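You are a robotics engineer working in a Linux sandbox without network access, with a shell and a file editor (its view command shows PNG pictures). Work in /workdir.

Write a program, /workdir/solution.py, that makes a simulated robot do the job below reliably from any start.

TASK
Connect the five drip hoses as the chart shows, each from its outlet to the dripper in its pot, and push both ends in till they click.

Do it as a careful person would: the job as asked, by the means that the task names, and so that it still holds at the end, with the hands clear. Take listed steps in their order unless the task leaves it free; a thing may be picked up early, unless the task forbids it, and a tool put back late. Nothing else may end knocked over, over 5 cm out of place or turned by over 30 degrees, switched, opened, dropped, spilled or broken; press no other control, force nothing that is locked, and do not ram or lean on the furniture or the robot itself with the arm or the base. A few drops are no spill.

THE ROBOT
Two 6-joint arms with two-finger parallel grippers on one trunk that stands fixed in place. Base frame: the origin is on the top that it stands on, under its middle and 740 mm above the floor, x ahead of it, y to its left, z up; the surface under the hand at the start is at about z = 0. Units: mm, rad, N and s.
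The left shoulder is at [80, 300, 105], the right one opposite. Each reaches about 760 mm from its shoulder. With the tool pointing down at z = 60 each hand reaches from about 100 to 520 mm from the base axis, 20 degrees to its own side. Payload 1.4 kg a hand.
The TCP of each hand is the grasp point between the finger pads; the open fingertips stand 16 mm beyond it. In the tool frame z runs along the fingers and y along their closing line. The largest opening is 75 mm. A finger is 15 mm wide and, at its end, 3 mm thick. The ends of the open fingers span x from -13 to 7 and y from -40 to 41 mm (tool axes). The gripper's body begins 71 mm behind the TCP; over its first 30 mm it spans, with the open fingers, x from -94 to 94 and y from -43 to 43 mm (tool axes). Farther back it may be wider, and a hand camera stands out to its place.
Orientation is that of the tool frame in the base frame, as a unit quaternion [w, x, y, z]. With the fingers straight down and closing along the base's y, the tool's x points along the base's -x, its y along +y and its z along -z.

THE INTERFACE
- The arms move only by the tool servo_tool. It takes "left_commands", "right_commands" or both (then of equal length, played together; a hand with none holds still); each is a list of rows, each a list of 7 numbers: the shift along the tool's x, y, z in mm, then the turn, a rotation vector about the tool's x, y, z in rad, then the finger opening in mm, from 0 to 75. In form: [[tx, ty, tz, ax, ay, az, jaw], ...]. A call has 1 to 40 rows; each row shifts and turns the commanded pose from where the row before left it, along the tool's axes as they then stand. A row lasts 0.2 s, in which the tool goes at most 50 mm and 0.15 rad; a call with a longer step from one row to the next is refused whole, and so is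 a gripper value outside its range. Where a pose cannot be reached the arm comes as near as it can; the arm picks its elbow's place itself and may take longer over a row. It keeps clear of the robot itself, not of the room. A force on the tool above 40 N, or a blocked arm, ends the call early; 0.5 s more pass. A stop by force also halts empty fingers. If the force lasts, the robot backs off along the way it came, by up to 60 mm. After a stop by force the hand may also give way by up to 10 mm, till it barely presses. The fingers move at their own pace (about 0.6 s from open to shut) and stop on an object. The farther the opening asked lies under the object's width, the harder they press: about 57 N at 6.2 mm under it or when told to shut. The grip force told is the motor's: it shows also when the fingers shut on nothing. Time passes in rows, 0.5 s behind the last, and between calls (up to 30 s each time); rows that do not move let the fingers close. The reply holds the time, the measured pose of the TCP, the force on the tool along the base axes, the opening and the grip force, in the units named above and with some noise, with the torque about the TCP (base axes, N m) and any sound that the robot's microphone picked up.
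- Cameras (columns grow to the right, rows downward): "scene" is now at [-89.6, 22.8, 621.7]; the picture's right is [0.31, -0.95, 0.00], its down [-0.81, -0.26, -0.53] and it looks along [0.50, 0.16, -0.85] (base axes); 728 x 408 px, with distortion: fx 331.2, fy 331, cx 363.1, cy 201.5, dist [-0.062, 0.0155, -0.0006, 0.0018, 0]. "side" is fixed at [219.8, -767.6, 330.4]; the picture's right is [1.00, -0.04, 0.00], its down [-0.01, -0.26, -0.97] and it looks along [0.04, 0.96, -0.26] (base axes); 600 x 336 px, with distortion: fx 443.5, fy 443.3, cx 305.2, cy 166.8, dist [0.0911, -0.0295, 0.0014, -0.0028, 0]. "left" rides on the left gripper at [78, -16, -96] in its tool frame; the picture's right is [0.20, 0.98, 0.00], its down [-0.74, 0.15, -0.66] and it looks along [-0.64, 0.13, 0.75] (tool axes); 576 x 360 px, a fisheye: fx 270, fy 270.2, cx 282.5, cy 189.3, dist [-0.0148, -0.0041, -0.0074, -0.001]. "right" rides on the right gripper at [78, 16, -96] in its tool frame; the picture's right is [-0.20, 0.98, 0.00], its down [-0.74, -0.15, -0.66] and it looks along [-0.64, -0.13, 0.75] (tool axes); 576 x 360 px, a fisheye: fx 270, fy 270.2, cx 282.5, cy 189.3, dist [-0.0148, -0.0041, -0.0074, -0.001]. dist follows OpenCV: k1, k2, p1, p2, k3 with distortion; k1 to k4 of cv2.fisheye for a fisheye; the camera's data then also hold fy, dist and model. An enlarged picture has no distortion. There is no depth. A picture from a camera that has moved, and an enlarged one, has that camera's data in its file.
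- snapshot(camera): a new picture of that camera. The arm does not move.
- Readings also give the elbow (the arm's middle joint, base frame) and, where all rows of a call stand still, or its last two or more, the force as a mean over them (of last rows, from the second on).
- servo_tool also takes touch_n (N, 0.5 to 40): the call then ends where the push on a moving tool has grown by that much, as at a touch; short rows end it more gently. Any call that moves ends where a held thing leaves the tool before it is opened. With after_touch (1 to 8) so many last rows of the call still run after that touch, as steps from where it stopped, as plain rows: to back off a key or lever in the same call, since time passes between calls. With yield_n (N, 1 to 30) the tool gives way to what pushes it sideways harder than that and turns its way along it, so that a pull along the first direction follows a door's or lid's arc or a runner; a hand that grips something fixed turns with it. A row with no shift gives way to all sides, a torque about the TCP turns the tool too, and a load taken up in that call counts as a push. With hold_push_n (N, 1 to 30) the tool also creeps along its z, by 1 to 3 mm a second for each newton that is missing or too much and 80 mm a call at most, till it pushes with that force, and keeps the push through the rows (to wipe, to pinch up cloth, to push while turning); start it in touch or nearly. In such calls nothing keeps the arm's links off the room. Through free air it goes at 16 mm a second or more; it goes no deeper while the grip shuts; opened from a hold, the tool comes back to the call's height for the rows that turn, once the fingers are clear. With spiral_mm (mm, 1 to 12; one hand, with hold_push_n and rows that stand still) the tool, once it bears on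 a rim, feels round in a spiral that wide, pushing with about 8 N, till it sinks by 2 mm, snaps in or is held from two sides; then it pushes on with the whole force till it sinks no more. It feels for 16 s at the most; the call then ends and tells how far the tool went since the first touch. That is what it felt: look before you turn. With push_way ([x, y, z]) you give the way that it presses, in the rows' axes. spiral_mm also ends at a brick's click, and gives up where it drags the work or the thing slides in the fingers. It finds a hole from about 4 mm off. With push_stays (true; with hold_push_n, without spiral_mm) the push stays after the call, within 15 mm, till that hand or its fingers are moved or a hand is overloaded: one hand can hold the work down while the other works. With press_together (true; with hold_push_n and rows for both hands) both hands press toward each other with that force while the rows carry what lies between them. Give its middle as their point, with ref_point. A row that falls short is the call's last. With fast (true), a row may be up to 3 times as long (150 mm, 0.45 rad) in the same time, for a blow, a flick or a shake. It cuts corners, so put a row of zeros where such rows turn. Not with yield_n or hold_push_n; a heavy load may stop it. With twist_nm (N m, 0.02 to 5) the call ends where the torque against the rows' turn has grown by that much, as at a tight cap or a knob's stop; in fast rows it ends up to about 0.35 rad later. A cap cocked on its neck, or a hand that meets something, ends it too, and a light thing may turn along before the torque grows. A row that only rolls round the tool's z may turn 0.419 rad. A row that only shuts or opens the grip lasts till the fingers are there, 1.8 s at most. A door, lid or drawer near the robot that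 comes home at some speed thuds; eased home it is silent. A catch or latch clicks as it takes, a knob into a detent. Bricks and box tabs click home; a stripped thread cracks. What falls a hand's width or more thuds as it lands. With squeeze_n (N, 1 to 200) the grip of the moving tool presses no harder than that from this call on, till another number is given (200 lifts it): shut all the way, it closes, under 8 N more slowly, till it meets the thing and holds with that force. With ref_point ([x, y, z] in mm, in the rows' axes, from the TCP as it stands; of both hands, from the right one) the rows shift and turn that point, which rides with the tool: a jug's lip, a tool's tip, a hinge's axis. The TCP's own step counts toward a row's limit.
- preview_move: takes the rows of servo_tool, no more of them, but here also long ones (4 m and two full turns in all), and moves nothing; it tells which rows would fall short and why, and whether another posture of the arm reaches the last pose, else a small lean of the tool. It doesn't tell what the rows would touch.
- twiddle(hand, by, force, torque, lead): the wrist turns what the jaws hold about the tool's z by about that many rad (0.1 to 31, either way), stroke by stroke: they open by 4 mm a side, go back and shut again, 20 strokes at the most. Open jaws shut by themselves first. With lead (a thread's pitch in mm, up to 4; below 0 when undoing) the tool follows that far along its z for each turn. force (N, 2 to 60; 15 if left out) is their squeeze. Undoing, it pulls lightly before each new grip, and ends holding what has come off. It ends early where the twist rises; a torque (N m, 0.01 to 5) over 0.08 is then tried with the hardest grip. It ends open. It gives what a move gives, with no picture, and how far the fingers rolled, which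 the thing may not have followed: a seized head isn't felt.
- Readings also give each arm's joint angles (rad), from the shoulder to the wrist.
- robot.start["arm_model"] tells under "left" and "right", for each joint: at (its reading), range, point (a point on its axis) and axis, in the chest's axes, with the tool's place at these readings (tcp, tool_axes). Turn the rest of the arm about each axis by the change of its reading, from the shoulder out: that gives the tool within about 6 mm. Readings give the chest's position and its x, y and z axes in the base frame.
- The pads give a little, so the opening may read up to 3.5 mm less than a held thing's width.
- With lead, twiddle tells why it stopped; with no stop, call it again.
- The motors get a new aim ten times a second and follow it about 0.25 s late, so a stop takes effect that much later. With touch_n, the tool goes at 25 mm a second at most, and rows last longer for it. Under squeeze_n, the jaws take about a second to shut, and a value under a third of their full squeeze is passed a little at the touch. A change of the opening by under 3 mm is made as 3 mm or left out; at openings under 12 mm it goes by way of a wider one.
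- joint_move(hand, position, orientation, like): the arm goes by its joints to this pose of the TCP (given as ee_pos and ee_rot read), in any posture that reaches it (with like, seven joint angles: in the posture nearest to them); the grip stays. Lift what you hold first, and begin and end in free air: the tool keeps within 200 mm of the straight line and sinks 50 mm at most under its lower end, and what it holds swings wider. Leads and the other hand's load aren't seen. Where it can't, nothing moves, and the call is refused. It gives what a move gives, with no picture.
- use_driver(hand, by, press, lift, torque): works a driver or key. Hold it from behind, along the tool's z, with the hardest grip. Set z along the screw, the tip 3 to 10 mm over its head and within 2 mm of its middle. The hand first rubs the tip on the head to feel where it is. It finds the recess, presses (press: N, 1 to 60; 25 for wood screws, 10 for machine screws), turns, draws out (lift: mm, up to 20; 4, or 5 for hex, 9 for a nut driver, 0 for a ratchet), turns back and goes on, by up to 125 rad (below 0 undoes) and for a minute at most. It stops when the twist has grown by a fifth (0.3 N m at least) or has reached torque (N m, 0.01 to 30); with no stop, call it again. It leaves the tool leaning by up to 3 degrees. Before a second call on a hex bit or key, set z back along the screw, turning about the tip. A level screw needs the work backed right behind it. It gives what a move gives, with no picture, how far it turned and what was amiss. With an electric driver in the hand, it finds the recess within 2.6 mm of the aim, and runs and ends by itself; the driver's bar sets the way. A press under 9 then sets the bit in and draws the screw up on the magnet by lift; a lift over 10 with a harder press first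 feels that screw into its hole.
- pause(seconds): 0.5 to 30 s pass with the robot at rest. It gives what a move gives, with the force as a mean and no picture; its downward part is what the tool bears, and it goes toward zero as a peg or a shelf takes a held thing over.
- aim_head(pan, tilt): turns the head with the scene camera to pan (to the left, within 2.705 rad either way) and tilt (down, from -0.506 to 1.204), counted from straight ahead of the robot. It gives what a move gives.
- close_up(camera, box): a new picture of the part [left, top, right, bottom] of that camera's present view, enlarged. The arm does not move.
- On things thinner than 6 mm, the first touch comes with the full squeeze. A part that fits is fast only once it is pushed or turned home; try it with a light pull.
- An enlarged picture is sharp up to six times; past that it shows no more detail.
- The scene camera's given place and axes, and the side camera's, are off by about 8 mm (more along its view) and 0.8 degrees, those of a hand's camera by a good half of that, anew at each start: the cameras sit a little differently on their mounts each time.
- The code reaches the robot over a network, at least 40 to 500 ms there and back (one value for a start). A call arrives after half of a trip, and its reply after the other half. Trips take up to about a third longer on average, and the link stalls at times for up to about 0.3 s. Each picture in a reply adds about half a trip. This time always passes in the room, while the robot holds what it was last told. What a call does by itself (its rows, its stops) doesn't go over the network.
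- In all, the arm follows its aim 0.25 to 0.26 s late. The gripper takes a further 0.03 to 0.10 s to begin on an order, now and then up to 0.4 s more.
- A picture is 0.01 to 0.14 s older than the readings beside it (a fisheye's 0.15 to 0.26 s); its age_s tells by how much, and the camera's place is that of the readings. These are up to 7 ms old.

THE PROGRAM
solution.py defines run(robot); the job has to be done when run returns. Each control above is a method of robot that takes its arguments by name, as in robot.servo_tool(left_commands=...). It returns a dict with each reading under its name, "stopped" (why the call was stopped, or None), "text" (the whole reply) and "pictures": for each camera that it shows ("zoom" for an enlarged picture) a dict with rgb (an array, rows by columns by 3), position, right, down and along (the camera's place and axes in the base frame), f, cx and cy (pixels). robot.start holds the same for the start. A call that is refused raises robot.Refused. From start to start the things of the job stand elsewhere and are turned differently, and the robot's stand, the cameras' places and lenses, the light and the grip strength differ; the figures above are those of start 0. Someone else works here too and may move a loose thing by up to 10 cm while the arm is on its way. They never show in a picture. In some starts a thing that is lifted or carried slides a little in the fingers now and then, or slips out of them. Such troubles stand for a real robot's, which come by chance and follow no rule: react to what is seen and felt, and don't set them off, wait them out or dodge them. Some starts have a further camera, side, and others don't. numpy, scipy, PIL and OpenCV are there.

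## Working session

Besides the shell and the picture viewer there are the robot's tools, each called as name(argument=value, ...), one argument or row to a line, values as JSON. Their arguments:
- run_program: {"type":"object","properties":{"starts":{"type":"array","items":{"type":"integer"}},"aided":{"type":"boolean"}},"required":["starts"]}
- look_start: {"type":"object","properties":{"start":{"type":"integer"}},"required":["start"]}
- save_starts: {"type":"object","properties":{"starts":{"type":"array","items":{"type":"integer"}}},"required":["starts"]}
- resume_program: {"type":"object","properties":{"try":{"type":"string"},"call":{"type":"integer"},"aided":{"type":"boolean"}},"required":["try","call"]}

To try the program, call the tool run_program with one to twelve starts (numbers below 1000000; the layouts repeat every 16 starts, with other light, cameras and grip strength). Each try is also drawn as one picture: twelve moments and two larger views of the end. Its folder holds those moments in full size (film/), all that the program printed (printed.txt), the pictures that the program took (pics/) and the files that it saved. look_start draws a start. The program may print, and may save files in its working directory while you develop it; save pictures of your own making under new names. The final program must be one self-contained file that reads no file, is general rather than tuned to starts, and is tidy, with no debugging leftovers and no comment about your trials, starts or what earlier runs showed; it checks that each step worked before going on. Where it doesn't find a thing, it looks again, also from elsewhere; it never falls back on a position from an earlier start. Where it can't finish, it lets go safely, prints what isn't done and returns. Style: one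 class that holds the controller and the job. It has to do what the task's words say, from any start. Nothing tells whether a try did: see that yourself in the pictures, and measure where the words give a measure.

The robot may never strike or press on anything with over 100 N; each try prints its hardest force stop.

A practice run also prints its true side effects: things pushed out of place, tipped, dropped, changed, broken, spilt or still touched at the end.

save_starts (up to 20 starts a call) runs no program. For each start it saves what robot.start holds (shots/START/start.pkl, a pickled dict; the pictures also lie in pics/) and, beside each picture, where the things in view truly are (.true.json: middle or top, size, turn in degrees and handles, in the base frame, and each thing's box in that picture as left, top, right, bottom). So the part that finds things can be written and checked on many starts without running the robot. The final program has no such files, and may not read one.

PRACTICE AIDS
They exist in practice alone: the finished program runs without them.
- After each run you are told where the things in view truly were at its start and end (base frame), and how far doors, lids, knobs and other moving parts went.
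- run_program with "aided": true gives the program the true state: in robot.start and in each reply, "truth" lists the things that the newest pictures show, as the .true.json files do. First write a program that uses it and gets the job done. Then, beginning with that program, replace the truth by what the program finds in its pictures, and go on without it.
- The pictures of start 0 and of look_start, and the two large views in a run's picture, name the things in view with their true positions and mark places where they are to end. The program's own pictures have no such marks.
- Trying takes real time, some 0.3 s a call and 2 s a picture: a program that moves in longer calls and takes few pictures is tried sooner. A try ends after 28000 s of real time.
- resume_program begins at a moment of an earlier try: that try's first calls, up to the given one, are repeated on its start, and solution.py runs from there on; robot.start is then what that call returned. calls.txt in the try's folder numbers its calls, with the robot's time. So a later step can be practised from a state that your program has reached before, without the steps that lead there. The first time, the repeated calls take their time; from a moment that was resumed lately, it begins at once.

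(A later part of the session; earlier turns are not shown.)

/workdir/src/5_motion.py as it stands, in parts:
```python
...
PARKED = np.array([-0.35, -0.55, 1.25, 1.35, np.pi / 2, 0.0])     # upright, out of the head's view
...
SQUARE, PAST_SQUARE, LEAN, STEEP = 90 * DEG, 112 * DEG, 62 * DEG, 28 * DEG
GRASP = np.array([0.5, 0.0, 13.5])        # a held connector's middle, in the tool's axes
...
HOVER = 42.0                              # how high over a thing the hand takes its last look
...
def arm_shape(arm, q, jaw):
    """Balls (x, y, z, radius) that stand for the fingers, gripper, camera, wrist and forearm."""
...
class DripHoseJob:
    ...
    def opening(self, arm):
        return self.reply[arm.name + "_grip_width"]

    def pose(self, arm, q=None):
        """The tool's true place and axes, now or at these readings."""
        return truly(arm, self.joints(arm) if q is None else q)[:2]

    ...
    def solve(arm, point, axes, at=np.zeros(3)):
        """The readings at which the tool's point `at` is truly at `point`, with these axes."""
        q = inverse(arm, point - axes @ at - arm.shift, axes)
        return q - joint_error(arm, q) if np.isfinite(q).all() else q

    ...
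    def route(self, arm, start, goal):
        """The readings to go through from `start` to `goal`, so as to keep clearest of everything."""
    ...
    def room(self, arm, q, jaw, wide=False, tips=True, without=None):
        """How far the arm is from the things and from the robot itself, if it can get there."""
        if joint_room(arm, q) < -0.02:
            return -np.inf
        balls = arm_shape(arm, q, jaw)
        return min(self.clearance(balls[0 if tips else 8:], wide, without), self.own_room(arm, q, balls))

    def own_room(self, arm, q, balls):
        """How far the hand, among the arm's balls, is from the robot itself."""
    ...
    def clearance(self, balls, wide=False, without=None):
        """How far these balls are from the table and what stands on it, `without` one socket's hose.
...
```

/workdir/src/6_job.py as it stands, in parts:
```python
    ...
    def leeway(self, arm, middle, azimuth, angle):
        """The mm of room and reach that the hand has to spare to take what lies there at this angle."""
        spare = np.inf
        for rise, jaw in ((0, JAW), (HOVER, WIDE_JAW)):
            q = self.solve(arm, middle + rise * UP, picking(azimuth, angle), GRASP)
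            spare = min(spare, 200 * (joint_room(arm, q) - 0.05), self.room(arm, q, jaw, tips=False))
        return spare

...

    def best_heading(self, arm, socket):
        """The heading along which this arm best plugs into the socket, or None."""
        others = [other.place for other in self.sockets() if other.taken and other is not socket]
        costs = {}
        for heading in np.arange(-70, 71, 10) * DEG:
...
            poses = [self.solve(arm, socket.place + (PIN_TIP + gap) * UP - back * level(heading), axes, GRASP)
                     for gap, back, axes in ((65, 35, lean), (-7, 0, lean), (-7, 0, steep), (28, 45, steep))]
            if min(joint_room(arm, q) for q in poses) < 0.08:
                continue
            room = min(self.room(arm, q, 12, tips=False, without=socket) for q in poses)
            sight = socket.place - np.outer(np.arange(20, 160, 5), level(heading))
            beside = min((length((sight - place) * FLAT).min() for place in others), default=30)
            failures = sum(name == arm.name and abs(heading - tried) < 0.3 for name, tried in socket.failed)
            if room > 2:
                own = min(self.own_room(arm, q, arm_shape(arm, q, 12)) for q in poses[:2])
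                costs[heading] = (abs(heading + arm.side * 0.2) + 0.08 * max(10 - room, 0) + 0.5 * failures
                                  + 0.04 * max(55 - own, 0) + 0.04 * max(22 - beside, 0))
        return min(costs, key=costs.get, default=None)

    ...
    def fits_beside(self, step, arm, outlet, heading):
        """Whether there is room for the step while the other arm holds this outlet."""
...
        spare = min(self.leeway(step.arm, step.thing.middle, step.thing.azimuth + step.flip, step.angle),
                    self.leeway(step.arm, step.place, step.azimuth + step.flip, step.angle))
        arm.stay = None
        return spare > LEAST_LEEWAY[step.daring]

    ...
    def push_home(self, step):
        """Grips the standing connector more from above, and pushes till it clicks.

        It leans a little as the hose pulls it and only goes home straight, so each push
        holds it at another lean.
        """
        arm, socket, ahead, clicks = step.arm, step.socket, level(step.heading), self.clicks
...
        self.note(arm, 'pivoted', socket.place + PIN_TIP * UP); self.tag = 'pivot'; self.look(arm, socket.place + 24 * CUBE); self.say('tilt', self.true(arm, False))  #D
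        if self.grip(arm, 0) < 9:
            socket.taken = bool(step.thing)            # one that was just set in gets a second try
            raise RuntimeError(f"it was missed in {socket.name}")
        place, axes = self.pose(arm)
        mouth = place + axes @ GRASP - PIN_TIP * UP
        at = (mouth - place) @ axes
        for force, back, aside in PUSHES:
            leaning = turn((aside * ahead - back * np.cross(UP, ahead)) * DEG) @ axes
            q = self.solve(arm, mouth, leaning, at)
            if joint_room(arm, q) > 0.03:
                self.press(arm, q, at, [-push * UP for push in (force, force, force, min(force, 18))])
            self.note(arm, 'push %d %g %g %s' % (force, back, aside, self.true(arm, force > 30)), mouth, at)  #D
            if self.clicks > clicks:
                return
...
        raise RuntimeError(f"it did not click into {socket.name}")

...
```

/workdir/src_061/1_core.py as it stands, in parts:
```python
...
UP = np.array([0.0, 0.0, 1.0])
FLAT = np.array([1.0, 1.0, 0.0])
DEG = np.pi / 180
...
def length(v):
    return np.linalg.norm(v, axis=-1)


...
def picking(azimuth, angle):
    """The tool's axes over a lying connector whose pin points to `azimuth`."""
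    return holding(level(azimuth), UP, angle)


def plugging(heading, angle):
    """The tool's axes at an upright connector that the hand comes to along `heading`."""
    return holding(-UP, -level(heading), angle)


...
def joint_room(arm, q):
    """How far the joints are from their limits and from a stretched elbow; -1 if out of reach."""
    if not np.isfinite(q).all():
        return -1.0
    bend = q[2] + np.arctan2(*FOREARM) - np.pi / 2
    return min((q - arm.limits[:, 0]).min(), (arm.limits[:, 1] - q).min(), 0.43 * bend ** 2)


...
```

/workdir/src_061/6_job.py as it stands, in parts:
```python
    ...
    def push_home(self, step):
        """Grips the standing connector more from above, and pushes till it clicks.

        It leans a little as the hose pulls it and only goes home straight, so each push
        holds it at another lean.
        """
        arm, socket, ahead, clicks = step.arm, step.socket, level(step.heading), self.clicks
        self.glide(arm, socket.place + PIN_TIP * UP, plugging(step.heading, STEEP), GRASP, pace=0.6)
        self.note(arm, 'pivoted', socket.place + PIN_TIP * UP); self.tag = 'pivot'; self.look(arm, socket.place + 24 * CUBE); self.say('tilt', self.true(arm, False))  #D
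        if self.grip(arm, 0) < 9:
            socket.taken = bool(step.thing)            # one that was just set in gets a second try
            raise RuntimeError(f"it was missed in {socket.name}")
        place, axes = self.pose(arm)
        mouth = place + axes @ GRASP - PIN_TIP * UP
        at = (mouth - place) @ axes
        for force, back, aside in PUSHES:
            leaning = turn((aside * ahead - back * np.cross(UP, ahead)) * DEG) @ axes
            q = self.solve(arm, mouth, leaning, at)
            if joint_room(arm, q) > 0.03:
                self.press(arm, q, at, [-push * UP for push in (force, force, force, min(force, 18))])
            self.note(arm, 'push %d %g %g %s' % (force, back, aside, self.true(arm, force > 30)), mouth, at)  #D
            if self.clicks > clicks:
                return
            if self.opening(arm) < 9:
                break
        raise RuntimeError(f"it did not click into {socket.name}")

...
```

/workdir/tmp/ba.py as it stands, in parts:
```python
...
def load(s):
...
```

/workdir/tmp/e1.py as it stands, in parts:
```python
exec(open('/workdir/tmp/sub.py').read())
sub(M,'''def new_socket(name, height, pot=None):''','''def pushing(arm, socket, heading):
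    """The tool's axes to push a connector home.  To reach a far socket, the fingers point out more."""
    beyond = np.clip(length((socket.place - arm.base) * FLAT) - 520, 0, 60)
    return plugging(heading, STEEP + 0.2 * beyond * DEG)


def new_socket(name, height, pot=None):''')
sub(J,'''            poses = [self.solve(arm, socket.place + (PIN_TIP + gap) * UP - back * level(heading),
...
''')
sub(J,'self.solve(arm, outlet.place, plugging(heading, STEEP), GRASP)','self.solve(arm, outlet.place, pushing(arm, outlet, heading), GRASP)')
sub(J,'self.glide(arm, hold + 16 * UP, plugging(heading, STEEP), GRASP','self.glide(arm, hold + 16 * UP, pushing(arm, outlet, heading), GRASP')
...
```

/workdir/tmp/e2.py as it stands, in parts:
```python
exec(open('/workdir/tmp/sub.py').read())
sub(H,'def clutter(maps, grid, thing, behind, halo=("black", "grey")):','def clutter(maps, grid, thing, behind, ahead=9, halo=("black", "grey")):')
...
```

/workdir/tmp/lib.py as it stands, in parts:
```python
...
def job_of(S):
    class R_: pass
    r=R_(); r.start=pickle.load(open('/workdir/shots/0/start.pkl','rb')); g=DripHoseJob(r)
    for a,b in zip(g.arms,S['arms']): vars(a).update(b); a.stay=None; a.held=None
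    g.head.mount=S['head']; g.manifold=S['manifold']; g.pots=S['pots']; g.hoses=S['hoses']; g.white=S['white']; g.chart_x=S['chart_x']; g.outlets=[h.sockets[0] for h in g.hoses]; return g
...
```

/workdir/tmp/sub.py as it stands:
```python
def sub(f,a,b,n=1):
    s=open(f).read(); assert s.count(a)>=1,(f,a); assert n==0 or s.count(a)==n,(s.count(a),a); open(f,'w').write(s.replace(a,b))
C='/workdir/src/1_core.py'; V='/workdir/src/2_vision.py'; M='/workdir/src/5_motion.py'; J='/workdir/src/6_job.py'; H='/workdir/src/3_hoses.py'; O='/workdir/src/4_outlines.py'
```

```bash
cd /workdir
cat > tmp/e3.py <<'EOF'
exec(open('/workdir/tmp/sub.py').read())
sub(M,'''def pushing(arm, socket, heading):
    """The tool's axes to push a connector home.  To reach a far socket, the fingers point out more."""
    beyond = np.clip(length((socket.place - arm.base) * FLAT) - 520, 0, 60)
    return plugging(heading, STEEP + 0.2 * beyond * DEG)


''','')
sub(J,'''    def best_heading(self, arm, socket):''','''    def pushing(self, socket, heading):
        """The tool's axes to push a connector home; where both arms are far, the fingers point out more."""
        beyond = min(length((socket.place - arm.base) * FLAT) for arm in self.arms) - 510
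        return plugging(heading, STEEP + 0.25 * np.clip(beyond, 0, 50) * DEG)

    def best_heading(self, arm, socket):''')
sub(J,'pushing(arm, socket, ','self.pushing(socket, ',3)
sub(J,'pushing(arm, outlet, ','self.pushing(outlet, ',2)
sub(J,'''            if self.opening(arm) < 9:
                break
''','''            now, turned = self.pose(arm)
            if self.opening(arm) < 9 or length((now + turned @ at - mouth) * FLAT) > 15:
                break                                  # it has slipped, or the socket is dragged along
''')
EOF
python3 tmp/e3.py && awk 'length>110 && !/#D$/' src/*.py; grep -n "pushing(" src/*.py; time python3 tmp/t23.py | tail -8
cat > tmp/t31.py <<'EOF'
exec(open('/workdir/tmp/lib.py').read())
for name,mid,az in (('063_start354',(174.7,300.5,6),71),('062_start322',(179.7,296.9,6),81),('062_start338',(184,293,6),81)):
    S=pickle.load(open('/workdir/runs/'+name+'/state.pkl','rb')); g=job_of(S); arm=g.arms[0]; arm.jaw=44
    mid=np.array(mid,float); q=g.solve(arm,mid+HOVER*UP,picking(az*DEG,LEAN),GRASP); way=g.route(arm,PARKED,q)
    print(name,'leeway',g.leeway(arm,mid,az*DEG,LEAN),q,joint_room(arm,q),arm.shift)
    for a,b in zip(way,way[1:]): print('  ',b,[int(g.own_room(arm,x,arm_shape(arm,x,44))) for x in np.linspace(a,b,14)])
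EOF
python3 tmp/t31.py
```

```text
src/6_job.py:94:    def pushing(self, socket, heading):
src/6_job.py:104:            lean, steep = plugging(heading, LEAN), self.pushing(socket, heading)
src/6_job.py:281:        arm.stay = arm_shape(arm, self.solve(arm, outlet.place, self.pushing(outlet, heading), GRASP), JAW)
src/6_job.py:375:        self.glide(arm, hold + 16 * UP, self.pushing(outlet, heading), GRASP, pace=0.6, rest=1)
src/6_job.py:496:        self.travel(arm, self.solve(arm, place, self.pushing(socket, heading), GRASP), jaw=JAW + 6, rest=1)
src/6_job.py:508:        self.glide(arm, socket.place + PIN_TIP * UP, self.pushing(socket, step.heading), GRASP, pace=0.6)
9 [415. -13.] 2 chart 183 [(38, 268), (71, -135), (86, 130), (77, -6), (34, -259)]
10 [320.  34.] 2 chart 176 [(-9, 271), (80, -134), (74, 109), (73, -7), (28, -263)]
11 [410.  75.] 0 chart 178 [(39, 256), (80, -111), (65, 135), (77, 12), (60, -254)]
12 [382.  74.] 1 chart 178 [(0, 256), (74, -119), (88, 120), (76, -5), (75, -243)]
13 [372. -18.] 2 chart 188 [(25, 245), (86, -127), (84, 106), (78, -8), (18, -253)]
14 [422.  24.] 0 chart 169 [(8, 257), (80, -121), (64, 116), (66, -3), (72, -260)]
15 [418.  31.] -1 chart 186 [(85, 251), (79, -135), (85, 134), (84, -2), (24, -265)]
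1280 0 556
063_start354 leeway 2.507247586746729 [ 1.03 -0.39  2.55  1.26  1.92 -0.78] 0.28034687888481424 [ 4.5  -0.3  -4.94]
   [-0.35 -0.55  1.25  1.35  1.57  0.  ] [101, 101, 101, 101, 101, 101, 101, 101, 101, 101, 101, 101, 101, 101]
   [ 1.03 -0.42  1.96  1.49  1.92 -0.78] [101, 96, 91, 87, 84, 81, 80, 80, 80, 82, 84, 87, 91, 93]
   [ 1.03 -0.39  2.55  1.26  1.92 -0.78] [93, 88, 82, 76, 69, 63, 55, 48, 41, 32, 23, 16, 9, 2]
062_start322 leeway 9.559349487859109 [ 0.93 -0.29  2.49  1.25  1.9  -0.68] 0.2856178947497492 [ 9.62 -1.36 -5.56]
   [-0.35 -0.55  1.25  1.35  1.57  0.  ] [101, 101, 101, 101, 101, 101, 101, 101, 101, 101, 101, 101, 101, 101]
   [ 1.17 -0.26  1.48  1.49  1.81 -0.45] [101, 98, 95, 93, 90, 88, 86, 85, 84, 84, 83, 83, 84, 85]
   [ 0.93 -0.29  2.49  1.25  1.9  -0.68] [85, 85, 84, 82, 80, 77, 73, 68, 64, 59, 51, 37, 23, 10]
062_start338 leeway 9.573854160032434 [ 0.93 -0.26  2.47  1.23  1.9  -0.69] 0.3012007895973674 [ 7.19  1.33 -6.65]
   [-0.35 -0.55  1.25  1.35  1.57  0.  ] [100, 100, 100, 100, 100, 100, 100, 100, 100, 100, 100, 100, 100, 100]
   [ 1.16 -0.23  1.46  1.49  1.83 -0.47] [100, 97, 95, 92, 90, 88, 87, 86, 85, 85, 85, 85, 86, 87]
   [ 0.93 -0.26  2.47  1.23  1.9  -0.69] [87, 88, 87, 86, 84, 81, 78, 74, 69, 64, 59, 45, 31, 18]
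real	1m34.286s
user	1m34.073s
sys	0m0.272s
```

```bash
cd /workdir && cat > tmp/e4.py <<'EOF'
exec(open('/workdir/tmp/sub.py').read())
sub(M,'''        return min(self.clearance(balls[0 if tips else 8:], wide, without), self.own_room(arm, q, balls))''',
'''        return min(self.clearance(balls[0 if tips else 8:], wide, without), self.own_room(arm, q, balls) - 4)''')
EOF
grep -c "own_room(arm, q, balls) - 4" src/5_motion.py || python3 tmp/e4.py; awk 'length>110 && !/#D$/' src/*.py; python3 tmp/t23.py | tail -4; dev/mk.sh dev/x7.py
```

```text
0
13 [372. -18.] 2 chart 188 [(25, 245), (86, -127), (84, 106), (78, -8), (18, -253)]
14 [422.  24.] 0 chart 169 [(8, 257), (80, -121), (64, 116), (66, -3), (72, -260)]
15 [418.  31.] -1 chart 186 [(85, 251), (79, -135), (85, 134), (84, -2), (24, -265)]
1280 0 556
```

```bash
cd /workdir; ls; cat dev/mk.sh; cat tmp/s2.sh; wc -l src/*.py solution.py
```

```text
__pycache__
dev
pics
runs
shots
solution.py
src
src_031
src_042
src_046
src_052
src_055
src_058
src_061
start0
tmp
#!/bin/bash
cd /workdir; if [ $# -gt 0 ]; then cat src/*.py dev/dbg.py "$@" > solution.py; else cat src/*.py | grep -v '#D$' > solution.py; fi; python3 -m py_compile solution.py
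/workdir/tmp/sum.sh $1 | sed 's/ 16: 28: 30: 30:/../; s/ T 16: SNAP 28://; s/ T 16: 28: SNAP 30://; s/\[[0-9]*\] NOTE snag black \[[^]]*\]/s/g; s/\[[0-9]*\] !! row [0-9]* ([a-z]* hand): the arm was blocked None/B/g' | grep -v '| w-[0-9.]* *$' 
   145 src/1_core.py
   240 src/2_vision.py
   165 src/3_hoses.py
    80 src/4_outlines.py
   595 src/5_motion.py
   644 src/6_job.py
  1932 solution.py
  3801 total
```

```bash
cd /workdir; cat src/1_core.py src/5_motion.py
```

```text
"""Connects five drip hoses, each from its outlet on the manifold to the dripper in its pot.

The chart is read with the head camera, and the arms and cameras are calibrated on the manifold's
digits and the chart's icons.  Each hose end is then picked up with a leaning hand, set upright
into its socket under the hand camera, gripped again from above and pushed till it clicks.
Lengths are in mm and angles in rad; places are in the base frame unless a name says otherwise.
"""
import itertools
from types import SimpleNamespace as Bag

import cv2
import numpy as np
from scipy.optimize import least_squares
from scipy.sparse import diags
from scipy.sparse.csgraph import dijkstra
from scipy.spatial.transform import Rotation

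UP = np.array([0.0, 0.0, 1.0])
FLAT = np.array([1.0, 1.0, 0.0])
DEG = np.pi / 180
CUBE = np.array(list(itertools.product((-1.0, 1.0), repeat=3)))

# The arms.
JOINTS = [0, 1, 3, 4, 5, 6]                              # the readings that belong to real joints
SHOULDER, UPPER_ARM, FOREARM, WRIST = (20.0, 41.0), 264.0, (245.0, 60.0), 74.0
WRIST_IN_TOOL = np.array([-44.0, 0.0, -166.3])
STIFFNESS = np.array([80.0, 80.0, 80.0, 10.0, 10.0, 10.0]) * 1000       # N mm per rad
FINGER_TIP = np.array([6.0, 1.5, 15.0])                  # the end as the camera sees it, when shut
FRICTION = np.array([5.0, 9.0, 9.0, 10.0, 8.0, 7.0]) / 1000             # a joint's lag in rad


def unit(v):
    v = np.asarray(v, float)
    return v / (np.linalg.norm(v, axis=-1, keepdims=True) + 1e-12)


def length(v):
    return np.linalg.norm(v, axis=-1)


def level(azimuth):
    """The horizontal direction of an azimuth."""
    return np.stack([np.cos(azimuth), np.sin(azimuth), np.zeros_like(azimuth, float)], -1)


def azimuth_of(v):
    return np.arctan2(v[1], v[0])


def turn(vector):
    return cv2.Rodrigues(np.asarray(vector, float))[0]


def turn_vector(matrix):
    return Rotation.from_matrix(matrix).as_rotvec()


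def axes_from(z, x):
    """The right-handed axes with this z, and with x as near to the given one as can be."""
    z = unit(z)
    x = unit(x - z * (x @ z))
    return np.column_stack([x, np.cross(z, x), z])


def holding(pin, front, angle):
    """The tool's axes when a pin points along `pin`, at `angle` to the fingers.

    The hand and its camera lie toward `front`, which is square to the pin.
    """
    return axes_from(np.cos(angle) * pin - np.sin(angle) * front,
                     np.sin(angle) * pin + np.cos(angle) * front)


def picking(azimuth, angle):
    """The tool's axes over a lying connector whose pin points to `azimuth`."""
    return holding(level(azimuth), UP, angle)


def plugging(heading, angle):
    """The tool's axes at an upright connector that the hand comes to along `heading`."""
    return holding(-UP, -level(heading), angle)


def forward(arm, q):
    """The tool's place and axes, and a point on and the direction of each joint's axis."""
    steps = [(0, 0, 0), (SHOULDER[0], 0, SHOULDER[1]), (0, 0, UPPER_ARM),
             (FOREARM[0], 0, FOREARM[1]), (0, 0, -WRIST), (0, 0, 0)]
    own = np.array([(0, 0, -arm.side), (0, 1, 0), (0, 1, 0), (0, 1, 0),
                    (arm.side, 0, 0), (0, 0, arm.side)], float)
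    angles = q - np.array([0, 0, 1, 1, 1, 0]) * np.pi / 2
    place, axes, points, directions = arm.base, np.eye(3), [], []
    for step, axis, angle in zip(steps, own, angles):
        place = place + axes @ step
        points.append(place)
        directions.append(axes @ axis)
        axes = axes @ turn(axis * angle)
    axes = axes * [-1, 1, -1]
    return place - axes @ WRIST_IN_TOOL, axes, np.array(points), np.array(directions)


def inverse(arm, place, axes):
    """The joint angles for a pose of the tool; not finite where it is out of reach."""
    wrist = place + axes @ WRIST_IN_TOOL - arm.base
    swing = azimuth_of(wrist)
    m = turn(-swing * UP) @ (axes * [-1, 1, -1])
    pitch, yaw = np.arctan2(m[0, 2], m[2, 2]), -np.arcsin(np.clip(m[1, 2], -1, 1))
    out = np.hypot(*wrist[:2]) - SHOULDER[0] + WRIST * np.sin(pitch)
    up = wrist[2] - SHOULDER[1] + WRIST * np.cos(pitch)
    forearm = np.hypot(*FOREARM)
    cosine = (out ** 2 + up ** 2 - UPPER_ARM ** 2 - forearm ** 2) / (2 * UPPER_ARM * forearm)
    if abs(cosine) > 1:
        return np.full(6, np.nan)
    bend = np.arccos(cosine)
    lift = np.arctan2(out, up) - np.arctan2(forearm * np.sin(bend), UPPER_ARM + forearm * cosine)
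    elbow = bend - np.arctan2(*FOREARM) + np.pi / 2
    return np.array([-arm.side * swing, lift, elbow, pitch - lift - elbow + np.pi,
                     arm.side * yaw + np.pi / 2, arm.side * np.arctan2(m[1, 0], m[1, 1])])


def joint_room(arm, q):
    """How far the joints are from their limits and from a stretched elbow; -1 if out of reach."""
    if not np.isfinite(q).all():
        return -1.0
    bend = q[2] + np.arctan2(*FOREARM) - np.pi / 2
    return min((q - arm.limits[:, 0]).min(), (arm.limits[:, 1] - q).min(), 0.43 * bend ** 2)


def joint_load(arm, q, force, at):
    """The joints' torques for a force at a point that is given in the tool's axes."""
    place, axes, points, directions = forward(arm, q)
    return np.cross(directions, place + axes @ at - points) @ force


def joint_error(arm, q):
    """By how much the joints truly stand off their readings: a bias, and a sag under the hand."""
    moment = joint_load(arm, q, -UP, np.array([-30.0, 0.0, -100.0])) / 100
    return arm.bias + arm.sag * moment


def truly(arm, q):
    """What `forward` gives, for where the arm truly is at these readings."""
    place, axes, points, directions = forward(arm, q + joint_error(arm, q))
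    return place + arm.shift, axes, points + arm.shift, directions


# Poses over the table that show the digits and icons: back from and beside the middle outlet,
# height, and the hand's heading and angle in degrees.
CALIBRATION_POSES = [(60, 230, 160, 0, 20), (120, 90, 110, 20, 50), (60, -70, 110, 10, 50),
                     (160, -70, 130, -50, 20), (180, -10, 170, -50, 60), (130, 50, 150, -70, 50),
                     (120, 100, 130, -140, -10)]
# Poses from which a hand camera searches its side of the table: x, y and the heading in degrees.
SEARCH_POSES = [(250, 360, 10), (240, 370, -80), (220, 170, -30), (260, 150, -140)]
# The pushes that are tried in turn: the force, and the lean backward and sideways in degrees.
PUSHES = [(16, 1, 0), (28, 2, 0), (30, 4.5, 0), (30, 7, 0), (32, 3, 0), (33, 0, 0), (34, -2.5, 0),
          (35, 0, 3), (35, 3.5, 3), (35, 7, 3), (35, 9.5, 0), (35, 6, -3), (35, 2.5, -3), (35, -1, -3),
          (42, 1.5, 0), (42, 4, 0), (42, -1.5, 0), (42, 7, 0), (48, 3.5, 0), (48, 0.5, 0)]
PARKED = np.array([-0.35, -0.55, 1.25, 1.35, np.pi / 2, 0.0])     # upright, out of the head's view
# The fingers' angles to a connector's pin: two to move it, one to set it in, and one to push it.
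SQUARE, PAST_SQUARE, LEAN, STEEP = 90 * DEG, 112 * DEG, 62 * DEG, 28 * DEG
GRASP = np.array([0.5, 0.0, 13.5])        # a held connector's middle, in the tool's axes
JAW, WIDE_JAW = 24.0, 44.0                # the openings to go round a connector, and to look past it
NARROW_JAW = 15.5                         # the opening to get in between it and its neighbours
PINCH = 2.0                               # the opening that holds a hose without crushing it
HOVER = 42.0                              # how high over a thing the hand takes its last look
TETHER = 310.0                            # how far from its plugged end a hose's free end may be laid
LEAST_LEEWAY = (2, -1, -4, -7, -10)       # the room a hand must have, for ever more daring tries
SIDE_ROOM = 500.0                         # the arms stay within this y
LOOP_Z = 240.0                            # how high a plugged hose may loop
# How far a hand may be drawn toward the robot and up, on its way to or from a pose.
RETREATS = [(0, 70), (60, 50), (0, 150), (70, 140), (130, 90), (40, 240), (140, 200)]


def arm_shape(arm, q, jaw):
    """Balls (x, y, z, radius) that stand for the fingers, gripper, camera, wrist and forearm."""
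    place, axes, joints, directions = truly(arm, q)
    finger = [(7, 3, 16), (-7, 3, 16), (7, 7, -5), (-23, 7, 0), (-39, 11, -15), (-54, 14, -25),
              (-68, 17, -34), (-84, 19, -39), (-100, 20, -44), (7, 15, -35), (7, 22, -62),
              (-47, 2, -20), (-61, 3, -30), (-76, 4, -37), (-92, 4, -42)]
    hand = [(x, side * (jaw / 2 + y), z, 0) for x, y, z in finger for side in (-1, 1)]
    hand += [(x, y, -75, 0) for x in (-94, -44, 7) for y in (-43, 0, 43)]
    hand = np.array(hand + [(*arm.eye + (7, 0, -12), 18), (40, 0, -120, 8), (-44, 0, -110, 32)], float)
    hand[:, :3] = place + hand[:, :3] @ axes.T
    wrist = [joints[4] + directions[4] * arm.side * out for out in (0, 45, 90)]
    forearm = np.linspace(joints[3], joints[2], 4)
    return np.vstack([hand, np.column_stack([[*wrist, *forearm], np.full(7, 33.0)])])


def retreats(arm, q):
    """The readings q, and those with the hand drawn back from there, turned as little as can be.

    A hand that holds a hose would drag it about, so it only rises, and the less the shorter that is.
    """
    place, axes = forward(arm, q)[:2]
    places = [place + (-back, 0, up) for back, up in RETREATS
              if not arm.held or (back == 0 and up < arm.held.run / 2.5)]
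    poses = [np.clip(inverse(arm, place, axes), *(arm.limits + (0.05, -0.05)).T) for place in places
             if length((place + axes @ WRIST_IN_TOOL - arm.base) * FLAT) > 110]
    return [q] + [pose for pose in poses if joint_room(arm, pose) > 0.04]


def gap_to_bar(balls, first, last, radius):
    """How far the nearest of these balls is from a round bar between two points."""
    points, bar = balls[:, :3] - first, np.subtract(last, first)
    feet = np.outer(np.clip(points @ bar / (bar @ bar), 0, 1), bar)
    return (length(points - feet) - balls[:, 3]).min() - radius


def row_between(first, last, jaw):
    """The row of servo_tool that leads from one pose of the tool to another."""
    (start, axes), (end, turned) = first, last
    return [*((end - start) @ axes).tolist(), *turn_vector(axes.T @ turned).tolist(), jaw]


def new_socket(name, height, pot=None):
    """An outlet or dripper: `taken` while a connector stands in it, `plugged` once that has clicked."""
    return Bag(name=name, height=height, pot=pot, place=None, taken=False, plugged=False, failed=[])


def new_hose(colour, sockets):
    return Bag(colour=colour, sockets=sockets,
               ends=[], pieces=[], rank=0,             # what was last seen of it on the table
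               snag=None, is_clear=False,              # where it runs under the manifold, if it may
               misses=[], laid=[],                     # where it was missed, and where it was laid
               draws=0, lifts=0, setbacks=0)


def unplugged(hose):
    return [socket for socket in hose.sockets if not socket.plugged]


def fixed_ends(hose):
    return [socket.place for socket in hose.sockets if socket.plugged]


def lies_near(hose, place, radius):
    return any(piece.score > SURE and length(piece.middle - place) < radius for piece in hose.pieces)


def movable(hoses, daring):
    """The hoses with a loose end that haven't been moved about too often, the least trouble first."""
    loose = [hose for hose in hoses if len(hose.laid) < 4 + 2 * daring
             and not any(socket.taken for socket in unplugged(hose))]
    return sorted(loose, key=lambda hose: hose.setbacks + len(unplugged(hose)) / 3)


def misses(hose, thing, angle):
    """How often taking the hose at this place has gone wrong: for plugging (LEAN), or else for moving."""
    return sum(length(thing.middle - place) < 15 and (angle == LEAN) == (tried == LEAN)
               for place, tried in hose.misses)


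class DripHoseJob:
    """The controller of both arms, and the job.  A step that fails raises RuntimeError."""

    def __init__(self, robot):
        self.robot = robot
        self.reply = robot.start
        self.head = Bag(name="scene", mount=np.zeros(6))
        self.arms = [self.new_arm("left", 1), self.new_arm("right", -1)]
        self.clicks = 0
        self.catches = []                              # the places where an arm was held back
        self.white = None
        self.manifold = None
        self.chart_x = None
        self.pots = {}
        self.outlets = [new_socket(f"outlet {number}", OUTLET_HEIGHT) for number in range(1, 6)]
        self.hoses = []
        self.grid = self.maps = None

    def new_arm(self, name, side):
        start = self.robot.start
        model = start["arm_model"][name]
        arm = Bag(name=name, side=side, base=np.add(model["point"][0], start["chest position"]),
                  limits=np.array(model["range"])[JOINTS], jaw=75.0, parked=False, held=None, way_out=[],
                  stay=None,                           # its shape while it stays to hold the manifold
                  is_astray=False,                     # whether a row fell short since the command was set
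                  shift=np.zeros(3), bias=np.zeros(6), sag=np.zeros(6), mount=np.zeros(6))
        arm.command, arm.view = self.joints(arm), view_of(start["pictures"][name])
        place, axes = self.pose(arm)
        arm.eye, arm.gaze = (arm.view.place - place) @ axes, axes.T @ arm.view.axes
        return arm

    def sockets(self):
        return [socket for hose in self.hoses for socket in hose.sockets]

    # ------------------------------------------------------------------ moving

    def joints(self, arm):
        """The joint angles as the motors read them."""
        axes = Rotation.from_quat(np.roll(self.reply[arm.name + "_ee_rot"], -1)).as_matrix()
        q = inverse(arm, np.array(self.reply[arm.name + "_ee_pos"]), axes)
        return q if np.isfinite(q).all() else np.array(self.reply[arm.name + "_joint angles"])[JOINTS]

    def opening(self, arm):
        return self.reply[arm.name + "_grip_width"]

    def pose(self, arm, q=None):
        """The tool's true place and axes, now or at these readings."""
        return truly(arm, self.joints(arm) if q is None else q)[:2]

    @staticmethod
    def solve(arm, point, axes, at=np.zeros(3)):
        """The readings at which the tool's point `at` is truly at `point`, with these axes."""
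        q = inverse(arm, point - axes @ at - arm.shift, axes)
        return q - joint_error(arm, q) if np.isfinite(q).all() else q

    def command(self, arm, path, jaw=None, pace=1.0, rest=0, may_stop=False):
        """Leads the joints' command through the angles of `path`."""
        if min(joint_room(arm, q) for q in path) < -0.02:
            raise RuntimeError("a pose is out of reach")
        arm.jaw, arm.parked = float(arm.jaw if jaw is None else jaw), False
        rows = []
        for goal in np.clip(path, *(arm.limits + (0.004, -0.004)).T):
            fine = [forward(arm, q)[:2] for q in np.linspace(arm.command, goal, 5)]
            count = 4 * max(max(length(b - a) / 40, length(turn_vector(p.T @ q)) / 0.125)
< truncated lines 316-475 >
..."Takes the hand out of the work along its way out, as far as the joints allow."""
        place, axes = self.pose(arm)
        corners, arm.way_out = [np.zeros(3), *arm.way_out], []
        path = [self.solve(arm, place + shift, axes) for first, last in zip(corners, corners[1:])
                for shift in np.linspace(first, last, 4)[1:]]
        path = list(itertools.takewhile(lambda q: joint_room(arm, q) > 0, path))
        if path:
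            self.follow(arm, path, pace=0.6)

    def park(self, arm):
        """Swings the arm out of the head's view."""
        if not arm.parked:
            if not any(self.attempt("Parking", self.travel, arm, PARKED) for _ in range(3)):
                raise RuntimeError(f"the {arm.name} arm cannot be parked")
            self.tie(arm, PARKED)
            arm.parked, arm.stay = True, None

    def from_manifold(self, points):
        """How far the points lie to the right of, behind and above the foot of its middle outlet."""
        return (points - self.manifold.place) @ self.manifold.axes

    def room(self, arm, q, jaw, wide=False, tips=True, without=None):
        """How far the arm is from the things and from the robot itself, if it can get there."""
        if joint_room(arm, q) < -0.02:
            return -np.inf
        balls = arm_shape(arm, q, jaw)
        return min(self.clearance(balls[0 if tips else 8:], wide, without), self.own_room(arm, q, balls) - 4)

    def own_room(self, arm, q, balls):
        """How far the hand, among the arm's balls, is from the robot itself."""
        bars = [(*truly(arm, q)[2][1:3], 43),                                     # the upper arm
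                ((0, 0, 0), (-75, 0, 500), 50), ((22, 0, 0), (-40, 0, 107), 66)]  # the trunk
        for x, y, _ in (other.base for other in self.arms):                       # the arms' feet
            bars += [((x, y, 0), (x, y, 109), 62), ((x - 22, y - 71, 69), (x - 22, y + 71, 69), 63)]
        gaps = [gap_to_bar(balls[:-4], *bar) for bar in bars]
        for stay in (other.stay for other in self.arms if other is not arm and other.stay is not None):
            gaps.append((length(balls[:, None, :3] - stay[:, :3]) - balls[:, 3:] - stay[:, 3]).min() - 20)
        return min(gaps)

    def clearance(self, balls, wide=False, without=None):
        """How far these balls are from the table and what stands on it, `without` one socket's hose.

        With `wide`, the room that plants and plugged hoses take up counts too.
        """
        points, z = balls[:, :3], balls[:, 2]
        gaps = [z, SIDE_ROOM + 25 - abs(points[:, 1])]
        if self.manifold:
            along, back, _ = self.from_manifold(points).T
            slope = 0.6 * (z - DIGIT_Z) - 0.8 * (back + DIGIT_AHEAD)
            gaps.append(np.max([abs(along - 10) - 150, abs(back + 8) - 26, z - OUTLET_Z, slope], 0))
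        if self.chart_x:
            gaps.append(self.chart_x - points[:, 0])
        for pot in self.pots.values():
            away = length((points - pot.middle) * FLAT)
            gaps.append(np.maximum(away - POT_RADIUS, z - (PLANT_Z if wide else RIM_Z)))
            gaps.append(np.maximum(away - 25, z - DRIPPER_Z))
        radius, height = (55, 75) if wide else (SOCKET_RADIUS, 35)
        for socket in self.sockets():
            if socket.taken and socket is not without:
                away = length((points - socket.place) * FLAT)
                gaps.append(np.maximum(away - radius, z - socket.place[2] - height))
        return np.min(gaps - balls[:, 3])

    def bodies(self):
        """The corners of the manifold, of each pot with its plant, and of each standing connector."""
        box = [(along, back, z) for along in (-140, 140) for back, z in
               ((-34, 0), (-32, 4), (-8, OUTLET_Z), (17, OUTLET_Z), (17, 0))]
        inlet = (148, 3, 20) + (13, 9, 9) * CUBE
        ring = level(np.arange(12) * np.pi / 6)
        pot = np.vstack([ring * 36, ring * (POT_RADIUS + 2) + RIM_Z * UP, ring * 30 + PLANT_Z * UP])
        return [*(self.manifold.place + part @ self.manifold.axes.T for part in (box, inlet)),
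                *(pot + other.middle * FLAT for other in self.pots.values()),
                *(socket.place + 15 * UP + (10, 10, 25) * CUBE for socket in self.sockets() if socket.taken)]

    # ------------------------------------------------------------------ looking

    def take(self, camera, box=None):
        """A picture, or a close-up of a box in it, and the arm's readings for it."""
        q = None if camera is self.head else self.joints(camera)
        if box:
            return view_of(self.robot.close_up(camera=camera.name, box=box)["pictures"]["zoom"]), q
        camera.view = view_of(self.robot.snapshot(camera=camera.name)["pictures"][camera.name])
        return camera.view, q

    def box_round(self, camera, points):
        """The box of the camera's picture that holds all these points."""
        q = None if camera is self.head else self.joints(camera)
        pixels = project(self.corrected(camera, camera.view, q), points)
        size = np.array(camera.view.rgb.shape[1::-1])
        span = np.clip(np.ptp(pixels, axis=0), 40, size)
        corner = np.clip((pixels.min(0) + pixels.max(0) - span) / 2, 0, size - span)
        return [int(n) for n in (*corner, *corner + span)]

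    def corrected(self, camera, view, q):
        """The view from where the camera truly is."""
        place, axes = view.place, view.axes
        if q is not None:
            tool, frame = self.pose(camera, q)
            place, axes = tool + frame @ camera.eye, frame @ camera.gaze
        return placed(view, place + axes @ camera.mount[:3], axes @ turn(camera.mount[3:]))

    def look(self, camera, points=None):
        """A picture from where the camera truly is; with `points`, a close-up of them."""
        box = None if points is None else self.box_round(camera, points)
        return self.corrected(camera, *self.take(camera, box))

    def aim_head(self, pan=0.0, tilt=0.88):
        self.reply = self.robot.aim_head(pan=pan, tilt=tilt)
        return self.take(self.head)[0]

    # ------------------------------------------------------------------ getting to know the scene

    def survey(self):
        """Reads the chart, calibrates arms and cameras, and finds the sockets."""
        for arm in self.arms:
            self.command(arm, [arm.command - [0, 0.3, 0, 0, 0, 0]], pace=0.6)
            self.park(arm)
        for pan, tilt in ((0.0, 0.88), (0.0, 0.7), (0.2, 0.8), (-0.2, 0.8)):
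            whole = self.aim_head(pan, tilt)
            corners = [(x, y, DIGIT_Z) for x in (290, 490) for y in (-250, 250)]
            front = self.take(self.head, self.box_round(self.head, corners))[0]
            digits = digit_row(front)
            if digits is None:
                continue
            corners = digits[2] + [(x, y, z) for x, z in ((180, 90), (280, 320)) for y in (-240, 170)]
            back = self.take(self.head, self.box_round(self.head, corners))[0]
            chart = read_chart(back)
            if chart:
                break
        else:
            raise RuntimeError("the manifold or the chart was not found")
        self.white = white_of(whole.rgb)
        self.place_manifold(digits)
        self.calibrate(digits, front, back)
        self.aim_head()
        self.find_pots(list(POT_HUES))
        for outlet, (colour, pot) in zip(self.outlets, chart):
            self.hoses.append(new_hose(colour, [outlet, self.pots[pot].dripper]))

    def place_manifold(self, digits):
        """Places the manifold and its outlets by its five digits."""
        along = unit((digits[4] - digits[0]) * FLAT)
        back = np.cross(UP, along)
        self.manifold = Bag(place=digits.mean(0) * FLAT + DIGIT_AHEAD * back,
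                            axes=np.column_stack([along, back, UP]))
        for i, outlet in enumerate(self.outlets):
            outlet.place = self.manifold.place + PITCH * (i - 2) * along + OUTLET_Z * UP

    def find_manifold(self):
        """Looks with the head whether the manifold has been moved, as far as its digits show."""
        for reach in ((110, 220, 0), (230, 380, 0)):
            digits = digit_row(self.look(self.head, self.manifold.place + reach * CUBE))
            if digits is not None:
                break
        self.say('digits', digits is not None and digits.mean(0) * FLAT + DIGIT_AHEAD * self.manifold.axes[:, 1] - self.manifold.place)  #D
        if digits is not None:
            expected = [(PITCH * i, -DIGIT_AHEAD, DIGIT_Z) for i in (-2, 2)]
            if length(self.from_manifold(digits[[0, 4]]) - expected).max() > 9:
                self.place_manifold(digits)

    def find_pots(self, names):
        """Looks with the head for these pots, first where they last stood, and for their drippers."""
        row = self.manifold.place + (50, 0, RIM_Z)
        views = []
        for name in names:
            seen, near = 0, []
            if name in self.pots:
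                near = [self.look(self.head, self.pots[name].middle + (110, 130, 0) * CUBE)]
                rim, seen = find_pot(near, self.white, name, self.pots[name].middle, 110)
            if seen < 0.45:
                near = views = views or [self.look(self.head, row + (0, y, 0) + (130, 190, 0) * CUBE)
                                         for y in (-270, 0, 270)]
                rim, seen = find_pot(views, self.white, name, row, (230, 500))
            if seen < 0.25:
                raise RuntimeError(f"the {name} pot was not found")
            if name not in self.pots:
                self.pots[name] = Bag(middle=rim, dripper=new_socket(f"the {name} pot", DRIPPER_HEIGHT, name))
                self.pots[name].dripper.place = rim * FLAT + DRIPPER_Z * UP
            pot = self.pots[name]
            guess = (pot.dripper.place + rim - pot.middle) * FLAT + DRIPPER_Z * UP
            ring, score = max((find_ring(view, guess, 24) for view in near), key=lambda found: found[1])
            pot.middle, pot.dripper.place = rim, ring if score > 0.5 and not pot.dripper.taken else guess

    def calibrate(self, digits, *head_views):
        """Shows the digits and icons to each hand camera from several poses, and its fingertips."""
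        shots = [(self.head, view, None) for view in head_views]
        fingers = []
        for arm in self.arms:
            fingers.append(self.sight_fingers(arm))
            for back, aside, height, heading, angle in CALIBRATION_POSES:
                q = inverse(arm, self.manifold.place + (-back, arm.side * aside, height),
                            plugging(arm.side * heading * DEG, angle * DEG))
                if joint_room(arm, q) > 0.05:
                    self.travel(arm, q, jaw=0, rest=1)
                    shots.append((arm, *self.take(arm)))
            self.park(arm)
        self.adjust(digits, shots, fingers)

    def sight_fingers(self, arm):
        """The tips of the open fingers in a close-up, cleared of what lies behind them."""
        box, pictures = None, []
        for heading in arm.side * DEG * np.array([15.0, -40.0, -70.0]):
            place = arm.base * FLAT + 200 * level(heading) + 110 * UP
            self.travel(arm, inverse(arm, place, plugging(heading, 5 * DEG)), jaw=75, rest=1)
            tip = FINGER_TIP + (0, self.opening(arm) / 2, 0)
            tips = np.array([tip, tip * (1, -1, 1)])
            place, axes = self.pose(arm)
            box = box or self.box_round(arm, place + (tips * (1, 1.7, 1)) @ axes.T)
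            view, q = self.take(arm, box)
            pictures.append(view.rgb)
        view.rgb = np.max(pictures, 0)
        expected, behind = (project(self.corrected(arm, view, q), place + (tips - back) @ axes.T)
                            for back in (0, (6, 0, 32)))
        found = finger_tips(view, expected, behind)
        if found is None or length(found - expected).max() > 0.25 * view.focal[0]:
            raise RuntimeError(f"the {arm.name} camera does not show the fingertips")
        return arm, view, q, tips, found

    def adjust(self, digits, shots, fingers):
        """Fits the joints' errors, the cameras' mounts and the landmarks to all the pictures."""
        spots = [(digit_spots(view), icon_spots(view)) for _, view, _ in shots]
        icons = spots[1][1]
        names = sorted(icons, key=lambda name: -icons[name][1])
        marks = Bag(row=np.array([*digits.mean(0)[:2], azimuth_of(digits[4] - digits[0])]),
                    slip=np.zeros((5, 3)),
                    icons=np.array([on_level(shots[1][1], icons[name], 135 + 40 * i)
                                    for i, name in enumerate(names)]))
        unknowns = [(marks, "row", (20, 20, 0.05)), (marks, "slip", (0.7, 0.3, 0.3)), (marks, "icons", 40),
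                    (self.head, "mount", (7, 7, 16, 0.012, 0.012, 0.012))]
        for arm in self.arms:
            unknowns += [(arm, "shift", (7, 4, 4)), (arm, "bias", np.repeat((0.014, 0.04), 3)),
                         (arm, "sag", (0, 0.002, 0.002, 0.005, 0.005, 0)),
                         (arm, "mount", (4, 4, 9, 0.008, 0.008, 0.008))]
        first = [getattr(owner, name).copy() for owner, name, _ in unknowns]
        cuts = np.cumsum([value.size for value in first])

        def landmarks(x):
            for (owner, name, spread), value, part in zip(unknowns, first, np.split(x, cuts)):
                setattr(owner, name, value + part.reshape(value.shape) * spread)
            row = (*marks.row[:2], DIGIT_Z) + np.outer(np.arange(-2, 3) * DIGIT_PITCH, level(marks.row[2]))
            return np.vstack([row + marks.slip[:, [1, 0, 2]], marks.icons])

        def misfit(x):
            points = landmarks(x)
            errors = [project(self.corrected(*shot), points[[i for i, _ in seen]])
                      - [pixel for _, pixel in seen] for shot, seen in zip(shots, pairs) if seen]
            for arm, view, q, tips, found in fingers:
                place, axes = self.pose(arm, q)
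                errors.append((project(self.corrected(arm, view, q), place + tips @ axes.T) - found) / 2)
            errors = np.concatenate(errors).ravel()
            return np.concatenate([x, errors * (1 + (errors / soft) ** 2) ** -0.3 / 0.6])

        x = np.zeros(cuts[-1])
        for gate, soft in ((None, 8.0), (9.0, 2.0), (4.0, 1.0)):
            row = landmarks(x)[:5]
            pairs = [match_digits(project(self.corrected(*shot), row), found, gate)
                     + [(5 + names.index(name), pixel) for name, pixel in named.items()]
                     for shot, (found, named) in zip(shots, spots)]
            x = least_squares(misfit, x, max_nfev=8, diff_step=None).x
        points = landmarks(x)
        for arm in self.arms:
            if sum(i < 5 for shot, seen in zip(shots, pairs) if shot[0] is arm for i, _ in seen) < 12:
                raise RuntimeError(f"the {arm.name} arm could not be calibrated")
        self.place_manifold(points[:5])
        self.chart_x = points[5:, 0].min() - 15
```

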